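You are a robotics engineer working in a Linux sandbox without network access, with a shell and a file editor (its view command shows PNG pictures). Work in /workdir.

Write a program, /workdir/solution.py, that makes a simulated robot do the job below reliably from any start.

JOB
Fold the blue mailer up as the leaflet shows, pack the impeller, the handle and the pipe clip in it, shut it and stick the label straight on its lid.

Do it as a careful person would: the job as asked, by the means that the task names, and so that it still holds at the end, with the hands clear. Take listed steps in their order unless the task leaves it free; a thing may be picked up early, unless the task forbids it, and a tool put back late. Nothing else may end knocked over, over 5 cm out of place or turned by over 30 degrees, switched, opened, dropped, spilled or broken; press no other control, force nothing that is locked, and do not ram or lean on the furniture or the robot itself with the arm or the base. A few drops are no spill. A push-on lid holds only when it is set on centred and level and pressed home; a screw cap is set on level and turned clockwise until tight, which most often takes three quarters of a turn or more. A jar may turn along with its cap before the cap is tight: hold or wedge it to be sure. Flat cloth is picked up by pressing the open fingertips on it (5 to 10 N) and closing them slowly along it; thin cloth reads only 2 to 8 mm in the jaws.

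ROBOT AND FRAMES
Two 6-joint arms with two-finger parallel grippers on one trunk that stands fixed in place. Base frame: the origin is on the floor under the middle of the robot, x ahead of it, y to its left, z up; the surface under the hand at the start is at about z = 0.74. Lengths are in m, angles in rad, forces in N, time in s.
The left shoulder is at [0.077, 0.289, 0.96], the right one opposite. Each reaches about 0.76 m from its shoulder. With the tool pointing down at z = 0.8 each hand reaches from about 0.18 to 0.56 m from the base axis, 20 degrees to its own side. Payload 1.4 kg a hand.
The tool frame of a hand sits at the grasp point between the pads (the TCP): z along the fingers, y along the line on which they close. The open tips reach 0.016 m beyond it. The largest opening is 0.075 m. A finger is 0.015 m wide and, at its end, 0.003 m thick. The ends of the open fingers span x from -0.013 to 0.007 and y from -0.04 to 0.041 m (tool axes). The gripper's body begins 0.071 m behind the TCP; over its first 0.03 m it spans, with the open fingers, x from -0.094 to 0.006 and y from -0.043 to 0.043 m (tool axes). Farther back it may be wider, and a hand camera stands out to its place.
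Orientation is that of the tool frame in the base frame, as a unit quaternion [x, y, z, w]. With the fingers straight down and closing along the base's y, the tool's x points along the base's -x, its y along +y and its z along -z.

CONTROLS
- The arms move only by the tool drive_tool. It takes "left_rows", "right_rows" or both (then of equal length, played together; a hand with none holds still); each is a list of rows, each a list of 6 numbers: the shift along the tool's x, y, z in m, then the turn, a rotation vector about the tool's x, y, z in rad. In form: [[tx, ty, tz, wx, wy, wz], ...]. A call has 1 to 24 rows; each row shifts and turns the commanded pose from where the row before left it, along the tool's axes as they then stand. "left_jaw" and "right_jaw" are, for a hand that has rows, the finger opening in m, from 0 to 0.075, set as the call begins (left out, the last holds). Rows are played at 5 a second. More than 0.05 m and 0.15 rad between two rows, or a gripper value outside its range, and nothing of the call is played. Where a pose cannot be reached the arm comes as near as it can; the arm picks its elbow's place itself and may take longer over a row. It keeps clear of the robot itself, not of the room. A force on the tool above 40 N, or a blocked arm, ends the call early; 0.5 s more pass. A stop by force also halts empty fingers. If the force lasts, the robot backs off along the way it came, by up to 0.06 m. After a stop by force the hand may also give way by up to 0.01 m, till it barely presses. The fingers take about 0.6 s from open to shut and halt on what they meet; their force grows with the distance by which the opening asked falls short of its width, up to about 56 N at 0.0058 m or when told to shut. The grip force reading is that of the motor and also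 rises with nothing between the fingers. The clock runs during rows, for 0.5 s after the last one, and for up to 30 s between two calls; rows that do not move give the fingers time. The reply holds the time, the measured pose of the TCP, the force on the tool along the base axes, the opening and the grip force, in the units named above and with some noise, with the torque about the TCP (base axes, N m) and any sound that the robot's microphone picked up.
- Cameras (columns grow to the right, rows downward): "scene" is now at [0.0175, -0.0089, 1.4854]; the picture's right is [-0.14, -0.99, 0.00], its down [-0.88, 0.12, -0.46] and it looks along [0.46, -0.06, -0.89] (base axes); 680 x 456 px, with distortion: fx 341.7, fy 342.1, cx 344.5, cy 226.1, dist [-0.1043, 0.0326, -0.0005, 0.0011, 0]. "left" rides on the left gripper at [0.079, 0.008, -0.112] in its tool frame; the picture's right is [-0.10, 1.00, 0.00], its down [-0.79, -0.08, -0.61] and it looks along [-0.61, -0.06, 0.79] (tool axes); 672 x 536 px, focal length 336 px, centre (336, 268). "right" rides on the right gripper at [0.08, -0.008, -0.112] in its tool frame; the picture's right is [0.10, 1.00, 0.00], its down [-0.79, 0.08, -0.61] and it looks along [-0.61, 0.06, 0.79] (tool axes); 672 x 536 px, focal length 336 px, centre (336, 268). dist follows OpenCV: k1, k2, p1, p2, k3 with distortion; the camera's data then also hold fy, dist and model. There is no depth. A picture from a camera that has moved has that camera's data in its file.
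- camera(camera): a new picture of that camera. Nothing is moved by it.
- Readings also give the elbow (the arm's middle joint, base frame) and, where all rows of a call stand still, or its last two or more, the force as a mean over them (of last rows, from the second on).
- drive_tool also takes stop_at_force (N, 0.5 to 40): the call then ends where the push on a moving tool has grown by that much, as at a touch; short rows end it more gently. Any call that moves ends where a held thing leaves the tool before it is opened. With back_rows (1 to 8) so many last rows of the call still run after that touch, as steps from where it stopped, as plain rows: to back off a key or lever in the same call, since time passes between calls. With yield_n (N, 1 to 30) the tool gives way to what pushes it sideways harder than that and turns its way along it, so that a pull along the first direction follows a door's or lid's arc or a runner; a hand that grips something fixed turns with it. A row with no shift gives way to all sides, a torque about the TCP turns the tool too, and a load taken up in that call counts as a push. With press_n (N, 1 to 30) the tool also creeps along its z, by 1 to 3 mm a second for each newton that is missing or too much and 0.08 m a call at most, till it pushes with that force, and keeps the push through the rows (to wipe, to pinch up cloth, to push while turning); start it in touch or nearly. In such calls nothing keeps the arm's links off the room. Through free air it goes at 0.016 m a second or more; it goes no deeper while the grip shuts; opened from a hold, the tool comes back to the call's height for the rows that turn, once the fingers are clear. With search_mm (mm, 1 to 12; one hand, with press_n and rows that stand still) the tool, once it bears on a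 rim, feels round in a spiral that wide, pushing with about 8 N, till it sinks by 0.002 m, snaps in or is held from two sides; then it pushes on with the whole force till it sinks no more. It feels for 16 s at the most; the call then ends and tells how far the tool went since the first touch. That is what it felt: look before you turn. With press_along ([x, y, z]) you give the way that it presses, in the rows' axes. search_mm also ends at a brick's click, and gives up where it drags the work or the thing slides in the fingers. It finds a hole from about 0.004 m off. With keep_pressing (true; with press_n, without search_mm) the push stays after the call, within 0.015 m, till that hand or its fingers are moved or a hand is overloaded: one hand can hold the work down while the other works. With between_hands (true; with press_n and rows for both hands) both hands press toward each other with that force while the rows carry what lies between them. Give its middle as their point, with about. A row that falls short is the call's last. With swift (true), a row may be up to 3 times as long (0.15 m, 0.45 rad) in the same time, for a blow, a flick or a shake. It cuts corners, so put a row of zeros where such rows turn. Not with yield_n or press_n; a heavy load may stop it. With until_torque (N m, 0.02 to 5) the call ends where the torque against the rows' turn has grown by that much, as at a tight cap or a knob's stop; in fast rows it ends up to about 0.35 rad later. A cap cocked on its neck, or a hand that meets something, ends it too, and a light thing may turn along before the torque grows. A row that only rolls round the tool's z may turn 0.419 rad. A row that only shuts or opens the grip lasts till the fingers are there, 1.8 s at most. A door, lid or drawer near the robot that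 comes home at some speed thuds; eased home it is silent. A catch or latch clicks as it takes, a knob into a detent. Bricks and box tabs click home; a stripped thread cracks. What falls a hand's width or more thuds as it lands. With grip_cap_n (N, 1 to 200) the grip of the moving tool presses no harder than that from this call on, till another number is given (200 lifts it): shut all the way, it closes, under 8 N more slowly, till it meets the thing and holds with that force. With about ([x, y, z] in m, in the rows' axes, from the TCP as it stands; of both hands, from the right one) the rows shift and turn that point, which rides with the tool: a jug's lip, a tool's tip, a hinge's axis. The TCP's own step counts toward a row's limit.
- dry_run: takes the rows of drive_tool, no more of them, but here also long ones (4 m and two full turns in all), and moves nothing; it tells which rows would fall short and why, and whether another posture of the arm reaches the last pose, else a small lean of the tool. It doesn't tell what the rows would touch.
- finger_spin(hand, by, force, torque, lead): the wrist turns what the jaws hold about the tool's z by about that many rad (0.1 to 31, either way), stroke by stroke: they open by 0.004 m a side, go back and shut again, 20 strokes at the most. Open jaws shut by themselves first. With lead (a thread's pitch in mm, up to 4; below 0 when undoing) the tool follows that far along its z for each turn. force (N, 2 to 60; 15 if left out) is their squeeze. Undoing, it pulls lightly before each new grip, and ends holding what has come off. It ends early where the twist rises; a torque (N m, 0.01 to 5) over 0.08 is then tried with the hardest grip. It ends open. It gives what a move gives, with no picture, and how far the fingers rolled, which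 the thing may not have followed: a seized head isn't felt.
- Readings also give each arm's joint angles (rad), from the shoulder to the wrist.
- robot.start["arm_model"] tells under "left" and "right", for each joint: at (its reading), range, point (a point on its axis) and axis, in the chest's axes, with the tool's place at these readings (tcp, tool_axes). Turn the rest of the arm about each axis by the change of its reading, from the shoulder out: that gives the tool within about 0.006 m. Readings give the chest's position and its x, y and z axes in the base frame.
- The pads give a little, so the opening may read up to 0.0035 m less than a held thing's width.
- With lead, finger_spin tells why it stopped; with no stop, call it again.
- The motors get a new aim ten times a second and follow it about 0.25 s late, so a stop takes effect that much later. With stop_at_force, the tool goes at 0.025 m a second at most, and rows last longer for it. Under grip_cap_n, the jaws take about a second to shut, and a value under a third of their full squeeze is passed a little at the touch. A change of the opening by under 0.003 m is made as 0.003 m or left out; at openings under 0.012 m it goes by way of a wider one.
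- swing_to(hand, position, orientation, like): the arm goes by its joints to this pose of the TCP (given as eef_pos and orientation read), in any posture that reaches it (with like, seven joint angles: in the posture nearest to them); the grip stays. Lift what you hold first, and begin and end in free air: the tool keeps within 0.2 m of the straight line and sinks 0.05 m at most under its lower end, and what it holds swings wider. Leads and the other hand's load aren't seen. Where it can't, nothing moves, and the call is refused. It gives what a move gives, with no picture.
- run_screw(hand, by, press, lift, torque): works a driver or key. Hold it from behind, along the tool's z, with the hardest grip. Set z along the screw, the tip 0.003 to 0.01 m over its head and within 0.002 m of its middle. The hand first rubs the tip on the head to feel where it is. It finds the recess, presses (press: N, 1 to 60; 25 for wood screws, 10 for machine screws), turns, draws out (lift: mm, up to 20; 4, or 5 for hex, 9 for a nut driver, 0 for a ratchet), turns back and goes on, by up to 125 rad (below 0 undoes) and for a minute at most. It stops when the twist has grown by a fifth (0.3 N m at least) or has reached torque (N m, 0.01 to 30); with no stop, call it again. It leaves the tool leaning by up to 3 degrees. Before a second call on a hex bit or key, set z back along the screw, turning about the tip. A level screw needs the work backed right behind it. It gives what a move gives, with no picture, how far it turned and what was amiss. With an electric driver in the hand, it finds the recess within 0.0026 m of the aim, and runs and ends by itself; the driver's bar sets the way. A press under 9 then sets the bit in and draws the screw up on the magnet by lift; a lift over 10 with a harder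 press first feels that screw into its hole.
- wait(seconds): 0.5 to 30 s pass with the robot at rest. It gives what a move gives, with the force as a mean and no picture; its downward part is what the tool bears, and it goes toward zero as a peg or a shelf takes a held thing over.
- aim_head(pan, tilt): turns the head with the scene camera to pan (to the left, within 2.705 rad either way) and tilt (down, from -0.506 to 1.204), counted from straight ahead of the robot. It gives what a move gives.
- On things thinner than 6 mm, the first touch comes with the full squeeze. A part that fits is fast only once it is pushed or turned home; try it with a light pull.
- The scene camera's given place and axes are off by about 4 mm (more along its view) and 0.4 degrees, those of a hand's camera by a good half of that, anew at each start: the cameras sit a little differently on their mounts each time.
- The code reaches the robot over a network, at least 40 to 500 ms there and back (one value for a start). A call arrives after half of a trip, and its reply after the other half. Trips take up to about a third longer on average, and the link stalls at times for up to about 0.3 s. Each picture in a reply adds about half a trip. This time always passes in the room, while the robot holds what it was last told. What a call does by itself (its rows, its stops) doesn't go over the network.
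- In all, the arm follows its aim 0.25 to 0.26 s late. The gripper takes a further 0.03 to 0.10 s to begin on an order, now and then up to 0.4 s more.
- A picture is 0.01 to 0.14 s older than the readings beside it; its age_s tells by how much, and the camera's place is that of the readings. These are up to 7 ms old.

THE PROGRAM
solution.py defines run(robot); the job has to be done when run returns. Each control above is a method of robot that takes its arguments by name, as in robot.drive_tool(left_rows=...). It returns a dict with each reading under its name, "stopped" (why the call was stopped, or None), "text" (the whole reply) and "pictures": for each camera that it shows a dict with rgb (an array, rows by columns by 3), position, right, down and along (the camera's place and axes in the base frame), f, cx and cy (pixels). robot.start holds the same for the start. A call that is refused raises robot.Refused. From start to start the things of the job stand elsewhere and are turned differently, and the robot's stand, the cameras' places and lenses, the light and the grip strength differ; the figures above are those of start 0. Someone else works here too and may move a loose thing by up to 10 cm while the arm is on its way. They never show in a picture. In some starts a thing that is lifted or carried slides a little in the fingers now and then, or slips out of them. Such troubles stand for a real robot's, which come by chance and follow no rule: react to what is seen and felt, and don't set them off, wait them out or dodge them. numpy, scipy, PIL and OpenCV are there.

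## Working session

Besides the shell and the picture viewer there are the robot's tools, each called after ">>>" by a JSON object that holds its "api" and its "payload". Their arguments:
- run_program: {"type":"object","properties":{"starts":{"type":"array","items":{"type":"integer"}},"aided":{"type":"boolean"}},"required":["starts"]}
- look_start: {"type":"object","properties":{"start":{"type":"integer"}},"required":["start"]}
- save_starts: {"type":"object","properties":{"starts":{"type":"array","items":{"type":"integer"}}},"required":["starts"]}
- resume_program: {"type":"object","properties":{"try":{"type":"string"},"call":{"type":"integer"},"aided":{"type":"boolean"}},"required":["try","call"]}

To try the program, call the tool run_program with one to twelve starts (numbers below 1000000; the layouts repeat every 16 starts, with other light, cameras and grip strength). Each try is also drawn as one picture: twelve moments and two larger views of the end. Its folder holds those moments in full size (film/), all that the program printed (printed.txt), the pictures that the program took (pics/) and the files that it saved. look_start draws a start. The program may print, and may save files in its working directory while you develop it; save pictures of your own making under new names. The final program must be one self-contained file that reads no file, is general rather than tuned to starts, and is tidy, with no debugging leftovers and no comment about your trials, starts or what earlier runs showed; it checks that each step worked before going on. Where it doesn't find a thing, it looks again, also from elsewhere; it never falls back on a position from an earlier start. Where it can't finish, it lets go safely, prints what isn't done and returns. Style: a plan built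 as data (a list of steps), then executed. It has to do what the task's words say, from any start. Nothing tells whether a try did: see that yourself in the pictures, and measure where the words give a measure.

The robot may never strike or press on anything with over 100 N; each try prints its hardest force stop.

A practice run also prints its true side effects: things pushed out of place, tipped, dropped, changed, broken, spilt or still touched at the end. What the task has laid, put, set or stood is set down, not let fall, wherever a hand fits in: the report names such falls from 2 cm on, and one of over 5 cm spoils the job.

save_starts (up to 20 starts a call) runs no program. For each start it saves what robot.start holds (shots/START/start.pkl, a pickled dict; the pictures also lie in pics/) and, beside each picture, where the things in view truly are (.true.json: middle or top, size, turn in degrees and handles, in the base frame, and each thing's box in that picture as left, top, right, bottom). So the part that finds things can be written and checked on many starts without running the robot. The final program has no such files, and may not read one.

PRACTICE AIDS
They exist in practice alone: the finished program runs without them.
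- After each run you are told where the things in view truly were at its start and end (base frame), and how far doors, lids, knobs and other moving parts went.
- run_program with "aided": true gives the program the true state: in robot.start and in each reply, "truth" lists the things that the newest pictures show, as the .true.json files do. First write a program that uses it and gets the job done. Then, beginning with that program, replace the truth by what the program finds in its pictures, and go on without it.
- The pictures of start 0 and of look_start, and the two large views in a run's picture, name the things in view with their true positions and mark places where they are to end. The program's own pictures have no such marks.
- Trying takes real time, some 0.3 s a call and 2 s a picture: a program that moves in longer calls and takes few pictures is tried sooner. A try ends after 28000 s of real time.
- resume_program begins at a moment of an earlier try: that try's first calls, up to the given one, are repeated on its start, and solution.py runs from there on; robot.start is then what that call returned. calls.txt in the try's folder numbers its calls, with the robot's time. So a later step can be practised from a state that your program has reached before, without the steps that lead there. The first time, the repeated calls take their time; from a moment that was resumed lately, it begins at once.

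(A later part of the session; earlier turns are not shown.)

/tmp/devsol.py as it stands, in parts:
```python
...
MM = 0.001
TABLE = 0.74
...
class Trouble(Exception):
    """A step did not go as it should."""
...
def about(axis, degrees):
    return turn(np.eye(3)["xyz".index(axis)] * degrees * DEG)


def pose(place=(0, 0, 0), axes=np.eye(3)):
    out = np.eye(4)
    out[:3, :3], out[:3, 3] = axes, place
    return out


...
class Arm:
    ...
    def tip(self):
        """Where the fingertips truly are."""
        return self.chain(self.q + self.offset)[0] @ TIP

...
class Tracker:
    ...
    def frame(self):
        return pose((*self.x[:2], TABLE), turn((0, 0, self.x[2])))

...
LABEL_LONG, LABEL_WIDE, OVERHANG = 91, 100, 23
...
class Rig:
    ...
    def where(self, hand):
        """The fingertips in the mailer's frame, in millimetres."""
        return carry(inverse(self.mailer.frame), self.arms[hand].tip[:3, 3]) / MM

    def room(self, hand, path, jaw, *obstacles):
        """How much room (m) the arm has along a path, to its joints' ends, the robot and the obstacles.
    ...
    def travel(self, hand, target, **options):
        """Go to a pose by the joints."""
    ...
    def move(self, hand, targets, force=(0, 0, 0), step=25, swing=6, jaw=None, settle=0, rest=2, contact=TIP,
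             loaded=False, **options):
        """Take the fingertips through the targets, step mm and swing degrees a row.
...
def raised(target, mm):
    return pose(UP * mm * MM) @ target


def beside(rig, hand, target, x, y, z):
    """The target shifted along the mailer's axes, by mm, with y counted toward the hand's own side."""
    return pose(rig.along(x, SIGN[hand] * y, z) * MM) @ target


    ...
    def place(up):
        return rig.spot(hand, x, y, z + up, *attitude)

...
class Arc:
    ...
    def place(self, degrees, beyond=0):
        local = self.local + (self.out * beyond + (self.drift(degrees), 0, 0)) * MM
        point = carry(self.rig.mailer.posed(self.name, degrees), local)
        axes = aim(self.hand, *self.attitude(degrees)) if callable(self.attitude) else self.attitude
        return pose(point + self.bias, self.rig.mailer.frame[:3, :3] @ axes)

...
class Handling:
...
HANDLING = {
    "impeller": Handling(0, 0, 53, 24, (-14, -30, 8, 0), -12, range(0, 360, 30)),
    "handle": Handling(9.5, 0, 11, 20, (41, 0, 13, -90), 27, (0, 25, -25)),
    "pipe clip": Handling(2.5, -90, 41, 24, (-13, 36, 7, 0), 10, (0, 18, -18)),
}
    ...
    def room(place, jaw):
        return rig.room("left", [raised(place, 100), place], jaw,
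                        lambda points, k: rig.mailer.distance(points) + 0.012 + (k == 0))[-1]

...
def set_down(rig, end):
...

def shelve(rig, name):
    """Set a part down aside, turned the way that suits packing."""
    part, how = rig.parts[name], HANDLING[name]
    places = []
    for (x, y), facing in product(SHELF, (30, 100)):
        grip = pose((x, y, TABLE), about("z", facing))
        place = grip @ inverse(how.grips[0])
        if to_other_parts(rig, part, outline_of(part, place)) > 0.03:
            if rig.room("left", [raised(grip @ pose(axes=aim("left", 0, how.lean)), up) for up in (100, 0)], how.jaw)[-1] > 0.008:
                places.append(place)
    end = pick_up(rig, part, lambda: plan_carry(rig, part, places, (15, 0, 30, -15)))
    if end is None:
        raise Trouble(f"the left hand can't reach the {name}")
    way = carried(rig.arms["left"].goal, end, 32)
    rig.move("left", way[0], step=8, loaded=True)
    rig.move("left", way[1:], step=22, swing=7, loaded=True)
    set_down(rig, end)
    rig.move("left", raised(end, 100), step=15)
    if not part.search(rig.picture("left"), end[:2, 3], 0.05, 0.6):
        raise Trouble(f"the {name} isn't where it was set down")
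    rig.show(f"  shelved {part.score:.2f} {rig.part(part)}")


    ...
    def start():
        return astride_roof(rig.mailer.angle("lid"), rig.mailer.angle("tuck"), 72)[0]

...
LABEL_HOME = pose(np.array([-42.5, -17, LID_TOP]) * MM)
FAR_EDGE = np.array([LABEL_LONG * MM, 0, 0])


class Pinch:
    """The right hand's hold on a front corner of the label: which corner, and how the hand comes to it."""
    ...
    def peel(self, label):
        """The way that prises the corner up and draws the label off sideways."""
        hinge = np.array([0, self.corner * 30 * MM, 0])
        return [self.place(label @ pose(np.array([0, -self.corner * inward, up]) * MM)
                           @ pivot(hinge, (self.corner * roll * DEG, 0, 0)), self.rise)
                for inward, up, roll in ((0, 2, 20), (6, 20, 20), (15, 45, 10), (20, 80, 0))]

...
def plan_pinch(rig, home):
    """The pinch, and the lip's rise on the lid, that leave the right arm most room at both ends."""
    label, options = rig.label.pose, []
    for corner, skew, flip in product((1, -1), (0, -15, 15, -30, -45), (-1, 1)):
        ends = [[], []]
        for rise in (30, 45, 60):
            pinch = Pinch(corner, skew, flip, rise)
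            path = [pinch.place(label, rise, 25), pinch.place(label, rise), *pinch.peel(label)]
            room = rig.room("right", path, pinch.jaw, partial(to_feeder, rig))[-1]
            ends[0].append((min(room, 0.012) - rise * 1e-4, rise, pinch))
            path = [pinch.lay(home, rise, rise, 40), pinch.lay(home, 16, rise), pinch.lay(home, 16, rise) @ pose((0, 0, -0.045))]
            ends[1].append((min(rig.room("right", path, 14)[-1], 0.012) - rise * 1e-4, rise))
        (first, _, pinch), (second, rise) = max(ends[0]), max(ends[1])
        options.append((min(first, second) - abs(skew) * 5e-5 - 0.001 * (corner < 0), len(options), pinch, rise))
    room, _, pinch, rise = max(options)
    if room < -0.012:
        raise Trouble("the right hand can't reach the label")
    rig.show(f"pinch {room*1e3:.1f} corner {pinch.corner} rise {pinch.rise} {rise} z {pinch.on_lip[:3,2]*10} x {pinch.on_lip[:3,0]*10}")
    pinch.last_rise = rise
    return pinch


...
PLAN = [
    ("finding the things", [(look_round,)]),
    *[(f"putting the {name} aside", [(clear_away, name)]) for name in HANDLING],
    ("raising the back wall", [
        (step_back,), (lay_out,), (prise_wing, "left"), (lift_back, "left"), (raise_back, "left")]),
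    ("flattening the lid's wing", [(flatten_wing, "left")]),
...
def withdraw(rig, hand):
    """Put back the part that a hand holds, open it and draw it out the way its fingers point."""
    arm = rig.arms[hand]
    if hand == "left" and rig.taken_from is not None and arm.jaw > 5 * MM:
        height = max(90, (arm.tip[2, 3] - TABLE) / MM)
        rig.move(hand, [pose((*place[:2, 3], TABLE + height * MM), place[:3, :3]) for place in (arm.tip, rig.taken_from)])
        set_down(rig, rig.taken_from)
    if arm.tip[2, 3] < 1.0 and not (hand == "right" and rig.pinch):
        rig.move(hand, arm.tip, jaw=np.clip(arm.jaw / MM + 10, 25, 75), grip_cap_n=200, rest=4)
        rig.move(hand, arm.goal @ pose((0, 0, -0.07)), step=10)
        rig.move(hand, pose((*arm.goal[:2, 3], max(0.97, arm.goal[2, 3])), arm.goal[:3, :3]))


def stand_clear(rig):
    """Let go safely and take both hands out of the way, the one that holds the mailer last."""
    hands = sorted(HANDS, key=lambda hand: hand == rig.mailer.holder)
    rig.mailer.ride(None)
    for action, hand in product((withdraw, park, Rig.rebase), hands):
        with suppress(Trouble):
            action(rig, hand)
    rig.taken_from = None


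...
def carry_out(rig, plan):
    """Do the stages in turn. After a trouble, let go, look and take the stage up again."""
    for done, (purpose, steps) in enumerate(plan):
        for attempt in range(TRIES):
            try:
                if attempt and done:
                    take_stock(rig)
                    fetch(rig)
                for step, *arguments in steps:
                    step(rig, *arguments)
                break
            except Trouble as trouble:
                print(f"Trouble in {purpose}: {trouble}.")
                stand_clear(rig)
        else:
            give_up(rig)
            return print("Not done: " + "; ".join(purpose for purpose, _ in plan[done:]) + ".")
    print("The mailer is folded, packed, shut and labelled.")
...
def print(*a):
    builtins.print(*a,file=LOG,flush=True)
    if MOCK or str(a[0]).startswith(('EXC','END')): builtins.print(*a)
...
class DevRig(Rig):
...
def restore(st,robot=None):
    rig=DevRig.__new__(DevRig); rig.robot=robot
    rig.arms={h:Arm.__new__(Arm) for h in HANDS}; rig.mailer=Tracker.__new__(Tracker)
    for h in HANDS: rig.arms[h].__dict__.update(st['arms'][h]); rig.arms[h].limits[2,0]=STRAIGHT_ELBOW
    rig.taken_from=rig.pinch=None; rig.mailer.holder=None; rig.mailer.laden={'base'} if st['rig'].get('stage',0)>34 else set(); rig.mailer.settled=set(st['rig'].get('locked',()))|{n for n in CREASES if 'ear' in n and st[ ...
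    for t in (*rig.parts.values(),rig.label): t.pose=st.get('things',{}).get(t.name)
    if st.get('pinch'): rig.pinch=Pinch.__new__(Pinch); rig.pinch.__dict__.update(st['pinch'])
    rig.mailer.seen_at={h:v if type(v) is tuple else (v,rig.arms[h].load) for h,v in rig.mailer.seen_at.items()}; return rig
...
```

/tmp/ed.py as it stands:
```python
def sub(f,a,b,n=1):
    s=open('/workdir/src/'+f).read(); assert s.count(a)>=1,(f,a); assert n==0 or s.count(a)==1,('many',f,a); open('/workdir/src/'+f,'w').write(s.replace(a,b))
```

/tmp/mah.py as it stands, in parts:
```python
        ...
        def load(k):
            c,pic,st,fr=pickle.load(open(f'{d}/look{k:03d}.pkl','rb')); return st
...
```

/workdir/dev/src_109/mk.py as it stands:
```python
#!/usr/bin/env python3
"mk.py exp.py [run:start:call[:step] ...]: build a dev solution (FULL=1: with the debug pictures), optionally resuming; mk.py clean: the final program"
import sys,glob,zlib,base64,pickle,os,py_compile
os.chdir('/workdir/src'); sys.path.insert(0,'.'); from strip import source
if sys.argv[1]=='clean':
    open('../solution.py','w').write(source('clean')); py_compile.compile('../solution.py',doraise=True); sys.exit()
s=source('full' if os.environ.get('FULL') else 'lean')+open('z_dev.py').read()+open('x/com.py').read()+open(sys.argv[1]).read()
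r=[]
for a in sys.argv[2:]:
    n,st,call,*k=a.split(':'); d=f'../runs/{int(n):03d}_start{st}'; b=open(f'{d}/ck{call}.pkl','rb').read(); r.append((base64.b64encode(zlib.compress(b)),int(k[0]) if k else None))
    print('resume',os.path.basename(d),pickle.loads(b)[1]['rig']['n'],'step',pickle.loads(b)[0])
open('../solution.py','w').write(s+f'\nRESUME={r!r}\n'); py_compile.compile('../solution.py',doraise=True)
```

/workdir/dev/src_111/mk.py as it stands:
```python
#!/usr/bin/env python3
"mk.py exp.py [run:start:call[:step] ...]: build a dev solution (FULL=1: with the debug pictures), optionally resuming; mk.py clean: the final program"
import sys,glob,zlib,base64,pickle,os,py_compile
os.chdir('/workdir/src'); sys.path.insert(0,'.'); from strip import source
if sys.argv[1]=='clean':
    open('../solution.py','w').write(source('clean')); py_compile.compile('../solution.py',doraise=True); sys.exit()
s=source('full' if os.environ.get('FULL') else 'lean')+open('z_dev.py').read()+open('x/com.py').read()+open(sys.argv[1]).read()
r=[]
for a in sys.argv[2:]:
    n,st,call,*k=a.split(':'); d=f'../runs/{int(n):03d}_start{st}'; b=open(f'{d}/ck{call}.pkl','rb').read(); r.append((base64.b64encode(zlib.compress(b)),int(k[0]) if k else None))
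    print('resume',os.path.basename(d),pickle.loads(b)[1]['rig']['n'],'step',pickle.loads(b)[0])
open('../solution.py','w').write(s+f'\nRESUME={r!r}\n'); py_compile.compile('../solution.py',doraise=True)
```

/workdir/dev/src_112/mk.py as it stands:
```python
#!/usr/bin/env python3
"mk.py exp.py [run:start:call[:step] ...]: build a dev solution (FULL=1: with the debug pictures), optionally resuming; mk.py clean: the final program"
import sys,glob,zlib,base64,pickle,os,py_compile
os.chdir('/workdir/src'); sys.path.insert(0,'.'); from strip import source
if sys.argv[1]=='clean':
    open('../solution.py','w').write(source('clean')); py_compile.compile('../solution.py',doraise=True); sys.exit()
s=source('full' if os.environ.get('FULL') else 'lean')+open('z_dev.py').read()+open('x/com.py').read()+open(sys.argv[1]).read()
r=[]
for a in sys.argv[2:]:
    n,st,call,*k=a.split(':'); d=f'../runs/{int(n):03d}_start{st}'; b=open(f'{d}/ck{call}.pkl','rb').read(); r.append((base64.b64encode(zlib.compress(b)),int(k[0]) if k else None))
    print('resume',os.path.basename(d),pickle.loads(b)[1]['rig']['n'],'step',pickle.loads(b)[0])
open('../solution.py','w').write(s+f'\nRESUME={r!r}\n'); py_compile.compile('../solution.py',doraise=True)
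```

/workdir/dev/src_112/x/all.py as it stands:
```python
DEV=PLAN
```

View /tmp/m.png

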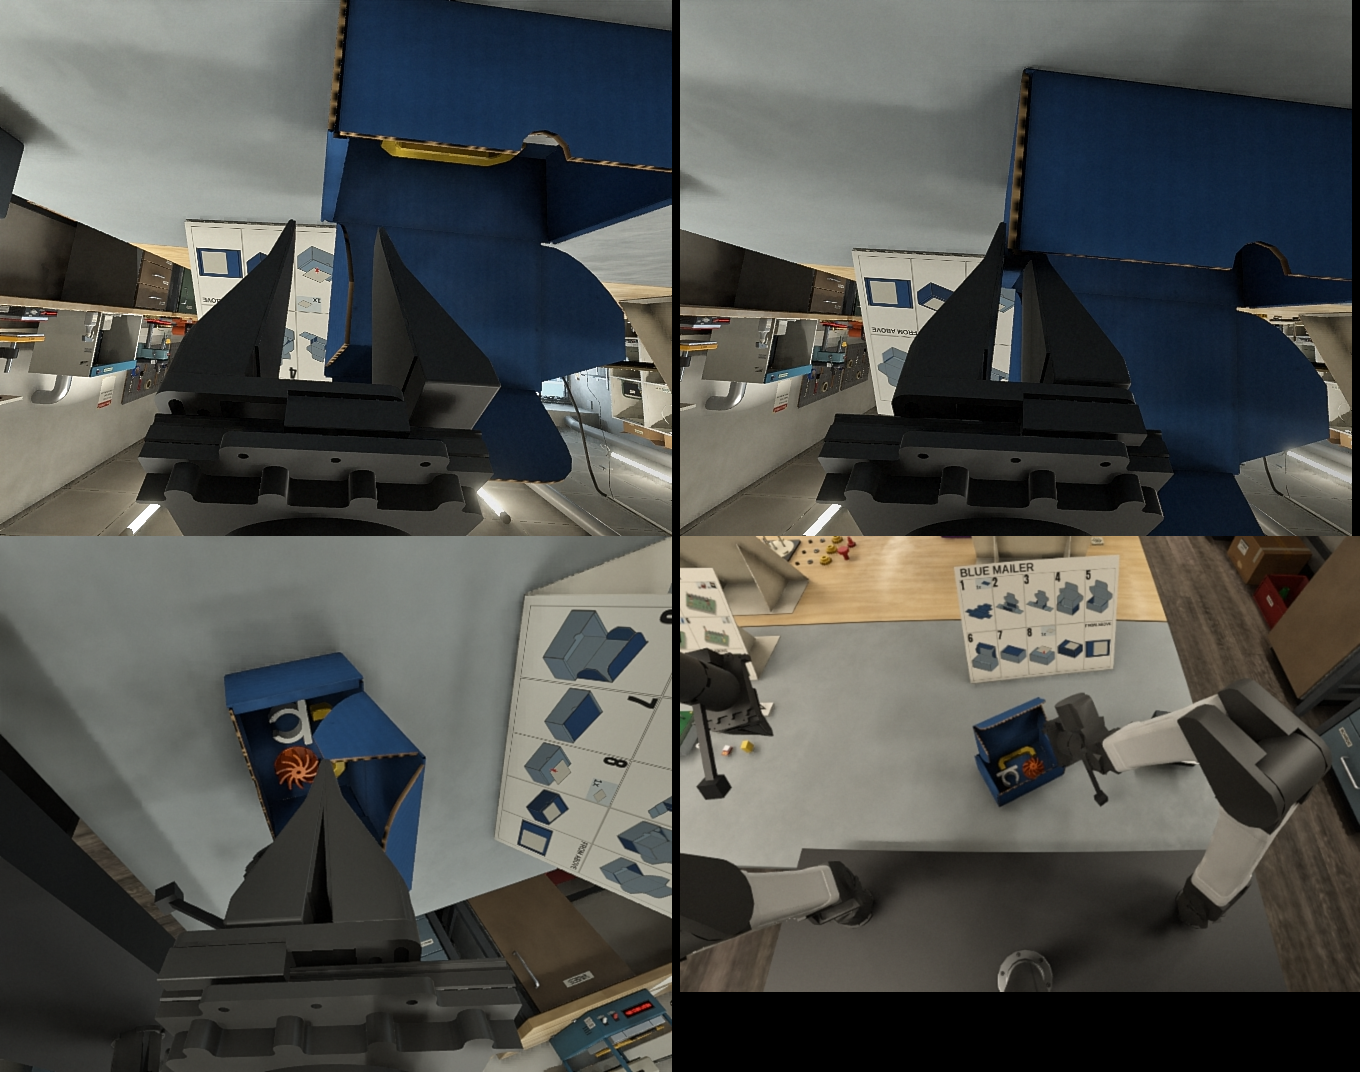

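```bash
cd /workdir/src; python3 - <<'E'
import sys; sys.path.insert(0,'/tmp')
from ed import sub
sub('g_parts.py','''def shelve(rig, name):''','''def put_back(rig):
    """Take the part in the left hand back to where it lay: up, sideways clear of the mailer, and on by the joints."""
    arm, there = rig.arms["left"], rig.taken_from
    if arm.jaw > 5 * MM:
        over = raised(arm.tip, max(0, 90 - rig.where("left")[2]))
        with suppress(Trouble):
            rig.move("left", [over, beside(rig, "left", over, 0, max(0, 200 - rig.where("left")[1]), 0)])
        rig.travel("left", raised(there, 100))
        set_down(rig, there)
    rig.taken_from = None


def shelve(rig, name):''')
sub('j_plan.py','''    if hand == "left" and rig.taken_from is not None and arm.jaw > 5 * MM:
        height = max(90, (arm.tip[2, 3] - TABLE) / MM)
        rig.move(hand, [pose((*place[:2, 3], TABLE + height * MM), place[:3, :3]) for place in (arm.tip, rig.taken_from)])
        set_down(rig, rig.taken_from)
''','''    if hand == "left" and rig.taken_from is not None:
        put_back(rig)
''')
sub('j_plan.py','''            action(rig, hand)
    rig.taken_from = None
''','''            action(rig, hand)
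''')
sub('j_plan.py','''            try:
                if attempt and done:
''','''            try:
                if rig.taken_from is not None:
                    raise Trouble("a part is still in the left hand")
                if attempt and done:
''')
sub('i_label.py','''FAR_EDGE = np.array([LABEL_LONG * MM, 0, 0])
''','''FAR_EDGE = np.array([LABEL_LONG * MM, 0, 0])
COST_OF_RISE = {30: 3 * MM, 45: 4.5 * MM, 60: 6 * MM, 68: 12 * MM}
''')
sub('i_label.py','''        for rise in (30, 45, 60):
''','''        for rise, cost in COST_OF_RISE.items():
''')
sub('i_label.py','''min(room, 0.012) - rise * 1e-4, rise, pinch''','''min(room, 0.012) - cost, rise, pinch''')
sub('i_label.py','''[-1], 0.012) - rise * 1e-4, rise))''','''[-1], 0.012) - cost, rise))''')
sub('i_label.py','''    if room < -0.012:''','''    if room < -0.02:''')
E
./mk.py x/all.py; cp ../solution.py /tmp/devsol.py
cat > /tmp/pr.py <<'E'
import sys,pickle,os,glob,json; os.chdir('/tmp'); sys.path.insert(0,'/tmp'); import devsol as S, numpy as np, time
c,pic,st,fr=pickle.load(open('/workdir/runs/120_start235/look734.pkl','rb'))
rig=S.restore(st); rig.show=lambda *a:None
L=[]
for n in range(16):
    for f in glob.glob(f'/workdir/shots/{n}/pics/*.true.json'):
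        j=json.load(open(f)); 
        for x in (j if isinstance(j,list) else j['things']):
            if x['name']=='label': L.append((n,*x['centre'][:2],x['yaw']))
L=sorted(set(L)); print(L)
rng=np.random.default_rng(int(sys.argv[1])); full=dict(S.COST_OF_RISE)
for k in range(int(sys.argv[2])):
    x,y,yaw=rng.uniform(0.21,0.33),rng.uniform(-0.52,-0.23),rng.uniform(-125,-55)
    rig.label.pose=S.pose((x,y,0.815),S.about('z',yaw+90))@S.pose((-0.0455,0,0)); o=f'{x:.2f} {y:.2f} {yaw:.0f}'; t=time.process_time()
    try: p=S.plan_pinch(rig,rig.mailer.frame@S.LABEL_HOME); o+=f' rise {p.rise} {p.last_rise} c{p.corner} skew {np.degrees(np.arctan2(p.on_lip[1,2],p.on_lip[0,2])):.0f}'
    except S.Trouble as e: o+=' NONE'
    print(o,f'{time.process_time()-t:.1f}s')
E
python3 /tmp/pr.py 0 16
```

```text
[(0, 0.517, -0.489, -67.0), (1, 0.518, -0.318, -99.0), (2, 0.272, -0.371, -97.0), (3, 0.588, -0.528, -54.0), (4, 0.343, -0.389, -93.0), (5, 0.462, -0.372, -58.0), (6, 0.382, -0.415, -125.0), (7, 0.475, -0.358, -67.0), (8, 0.329, -0.518, -65.0), (9, 0.4, -0.236, -110.0), (10, 0.483, -0.459, -53.0), (11, 0.232, -0.3, -119.0), (12, 0.42, -0.373, -98.0), (13, 0.536, -0.405, -83.0), (14, 0.432, -0.377, -82.0), (15, 0.389, -0.295, -82.0)]
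0.29 -0.44 -122 rise 30 30 c1 skew -30 0.6s
0.21 -0.28 -61 NONE 0.5s
0.28 -0.31 -87 rise 60 30 c-1 skew 15 0.6s
0.32 -0.28 -125 rise 30 30 c1 skew -30 0.6s
0.31 -0.51 -74 rise 60 30 c1 skew 0 0.6s
0.23 -0.27 -87 NONE 0.5s
0.25 -0.40 -123 rise 45 30 c1 skew -30 0.6s
0.22 -0.33 -80 NONE 0.5s
0.28 -0.41 -55 rise 45 30 c-1 skew 15 0.6s
0.33 -0.32 -79 rise 60 30 c1 skew 0 0.7s
0.29 -0.41 -116 rise 30 30 c1 skew -30 0.7s
0.30 -0.37 -103 rise 45 30 c1 skew -30 0.7s
0.27 -0.26 -60 rise 45 30 c-1 skew 15 0.6s
0.25 -0.35 -102 rise 68 30 c1 skew -30 0.6s
0.28 -0.42 -98 rise 60 30 c1 skew -30 0.6s
0.32 -0.45 -81 rise 60 30 c1 skew 0 0.7s
```

```bash
cat > /tmp/pq.py <<'E'
import sys,pickle,os,glob; os.chdir('/tmp'); sys.path.insert(0,'/tmp'); import devsol as S, numpy as np
from itertools import product; from functools import partial
c,pic,st,fr=pickle.load(open('/workdir/runs/120_start235/look734.pkl','rb'))
rig=S.restore(st)
def lay(p,yaw):
    home=S.pose((0.395,0.04,S.TABLE),S.about('z',yaw))@S.LABEL_HOME
    return round(1e3*max(rig.room('right',[p.lay(home,k,k,40),p.lay(home,16,k),p.lay(home,16,k)@S.pose((0,0,-0.045))],14)[-1] for k in (30,45,60)))
SK=(0,-15,15,-30,30,-45,45,-60,60,-75,75,-90,90)
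LAY={(c,s,f):[lay(S.Pinch(c,s,f,30),y) for y in (0,15,30,45,60)] for c,s,f in product((1,-1),SK,(-1,1))}
for k,v in sorted(LAY.items()): print(k,[x if x>-999 else '-' for x in v])
for x,y,yaw in ((0.21,-0.28,-61),(0.23,-0.27,-87),(0.22,-0.33,-80),(0.24,-0.33,-100),(0.25,-0.4,-80),(0.22,-0.3,-105)):
    label=rig.label.pose=S.pose((x,y,0.815),S.about('z',yaw+90))@S.pose((-0.0455,0,0)); out=[]
    for corner,skew,flip in LAY:
        best=[]
        for rise in (30,45,60,68):
            p=S.Pinch(corner,skew,flip,rise); path=[p.place(label,rise,25),p.place(label,rise),*p.peel(label)]
            r=rig.room('right',path,p.jaw,partial(S.to_feeder,rig))[-1]
            if r>0: best.append(f'{rise}:{r*1e3:.0f}')
        if best: out.append(f'({corner},{skew},{flip}) '+' '.join(best))
    print(x,y,yaw,out)
E
python3 /tmp/pq.py
```

```text
(-1, -90, -1) ['-', '-', '-', '-', '-']
(-1, -90, 1) ['-', '-', '-', '-', '-']
(-1, -75, -1) ['-', '-', '-', '-', 15]
(-1, -75, 1) ['-', '-', '-', '-', 16]
(-1, -60, -1) ['-', '-', '-', 30, 30]
(-1, -60, 1) ['-', '-', '-', '-', 30]
(-1, -45, -1) ['-', 1, 30, 30, 30]
(-1, -45, 1) ['-', '-', '-', 24, 30]
(-1, -30, -1) [7, 30, 30, 30, 30]
(-1, -30, 1) ['-', '-', 2, 30, 30]
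(-1, -15, -1) [30, 30, 30, 30, 25]
(-1, -15, 1) ['-', '-', 27, 30, 30]
(-1, 0, -1) [30, 30, 30, 30, 12]
(-1, 0, 1) ['-', 12, 30, 30, 30]
(-1, 15, -1) [30, 30, 30, 24, '-']
(-1, 15, 1) ['-', 24, 30, 30, 30]
(-1, 30, -1) [30, 30, 30, 3, '-']
(-1, 30, 1) [6, 30, 30, 30, 30]
(-1, 45, -1) [30, 30, 20, '-', '-']
(-1, 45, 1) [11, 30, 30, 30, 7]
(-1, 60, -1) [30, 30, '-', '-', '-']
(-1, 60, 1) [12, 30, 30, '-', '-']
(-1, 75, -1) [30, 12, '-', '-', '-']
(-1, 75, 1) [3, 11, '-', '-', '-']
(-1, 90, -1) ['-', '-', '-', '-', '-']
(-1, 90, 1) ['-', '-', '-', '-', '-']
(1, -90, -1) ['-', '-', '-', '-', '-']
(1, -90, 1) ['-', '-', '-', '-', '-']
(1, -75, -1) ['-', '-', '-', '-', '-']
(1, -75, 1) ['-', '-', '-', '-', '-']
(1, -60, -1) ['-', '-', '-', -21, 1]
(1, -60, 1) ['-', '-', '-', '-', -17]
(1, -45, -1) ['-', '-', 14, 30, 20]
(1, -45, 1) ['-', '-', '-', '-', 15]
(1, -30, -1) ['-', 24, 30, 30, 30]
(1, -30, 1) ['-', '-', '-', 15, 30]
(1, -15, -1) [30, 30, 30, 30, 30]
(1, -15, 1) ['-', '-', 5, 30, 30]
(1, 0, -1) [30, 30, 30, 30, 27]
(1, 0, 1) ['-', '-', 24, 30, 30]
(1, 15, -1) [30, 30, 30, 30, 13]
(1, 15, 1) ['-', 13, 30, 30, 30]
(1, 30, -1) [30, 30, 30, 29, '-']
(1, 30, 1) [3, 23, 30, 30, 30]
(1, 45, -1) [30, 30, 30, 6, '-']
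(1, 45, 1) [9, 25, 30, 30, 30]
(1, 60, -1) [30, 30, 30, '-', '-']
(1, 60, 1) ['-', 26, 30, 30, '-']
(1, 75, -1) [30, 30, '-', '-', '-']
(1, 75, 1) ['-', 23, 12, '-', '-']
(1, 90, -1) ['-', '-', '-', '-', '-']
(1, 90, 1) ['-', '-', '-', '-', '-']
0.21 -0.28 -61 ['(-1,60,1) 68:1']
0.23 -0.27 -87 []
0.22 -0.33 -80 []
0.24 -0.33 -100 []
0.25 -0.4 -80 ['(-1,45,1) 68:1']
0.22 -0.3 -105 []
```

```bash
cd /workdir/src; cat > x/pb.py <<'E'
_look=DevRig.look
def look(s,c,*h):
    k=int(s.robot.start['pictures']['scene']['cx']*100)%5
    if s.step=='pack' and s.taken_from is not None and k<3 and s.last==list(HANDLING)[k] and not s.__dict__.get('tested'):
        s.tested=1; raise Trouble('test')
    _look(s,c,*h)
DevRig.look=look
DEV=PLAN
E
./mk.py x/pb.py; for n in 0 1 2 3 4 11; do echo "-- $n"; python3 mock.py $n 2>&1 | grep -v "^stroke\|fold_tuck"; done
```

```text
-- 0
EXC 38 @389 test ['pack', 'look']
-- 1
== 4 step_back @51 l:bent -3@51-51(56,488,160)
EXC 38 @395 test ['pack', 'look']
-- 2
EXC 38 @431 test ['pack', 'look']
== 55 lay_label @634 l:carm 9@647-647(28,5,70) r:carm 9@648-649(-17,25,94)
-- 3
EXC 38 @391 test ['pack', 'look']
-- 4
EXC 38 @414 test ['pack', 'look']
-- 11
== 4 step_back @37 l:bent -3@37-37(230,404,160)
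== 5 lay_out @41 r:bent -2@49-49(254,-85,160)
EXC 38 @381 test ['pack', 'look']
== 55 lay_label @584 l:carm 10@597-597(28,5,70) r:carm 10@598-599(-17,25,94)
```

```bash
cd /workdir/src; sed -i "s/int(s.robot.start\['pictures'\]\['scene'\]\['cx'\]\*100)%5/round(s.robot.start['pictures']['scene']['cx']*10)%4/" x/pb.py; ./mk.py x/pb.py; for n in 0 1 2 3 4 5; do echo "-- $n"; python3 mock.py $n 2>&1 | grep -v "^stroke\|fold_tuck\|step_back"; done
```

```text
-- 0
EXC 39 @407 test ['pack', 'look']
-- 1
EXC 39 @413 test ['pack', 'look']
-- 2
== 39 pack handle @439 l:bent -10@457-457(119,326,230)
EXC 39 @449 test ['pack', 'look']
== 39 pack handle @471 l:bent -10@457-457(119,326,230)
== 55 lay_label @636 l:carm 9@649-649(28,5,70) r:carm 9@650-651(-17,25,94)
-- 3
EXC 39 @409 test ['pack', 'look']
-- 4
EXC 39 @432 test ['pack', 'look']
-- 5
EXC 39 @405 test ['pack', 'look']
```

```bash
cd /workdir/src; sed -i "s/\['cx'\]\*10)%4/['f']*10)%3/" x/pb.py; ./mk.py x/pb.py; for n in 0 1 2; do echo "-- $n"; python3 mock.py $n 2>&1 | grep "EXC"; done
```

```text
-- 0
EXC 38 @389 test ['pack', 'look']
-- 1
EXC 40 @432 test ['pack', 'look']
-- 2
EXC 40 @468 test ['pack', 'look']
```

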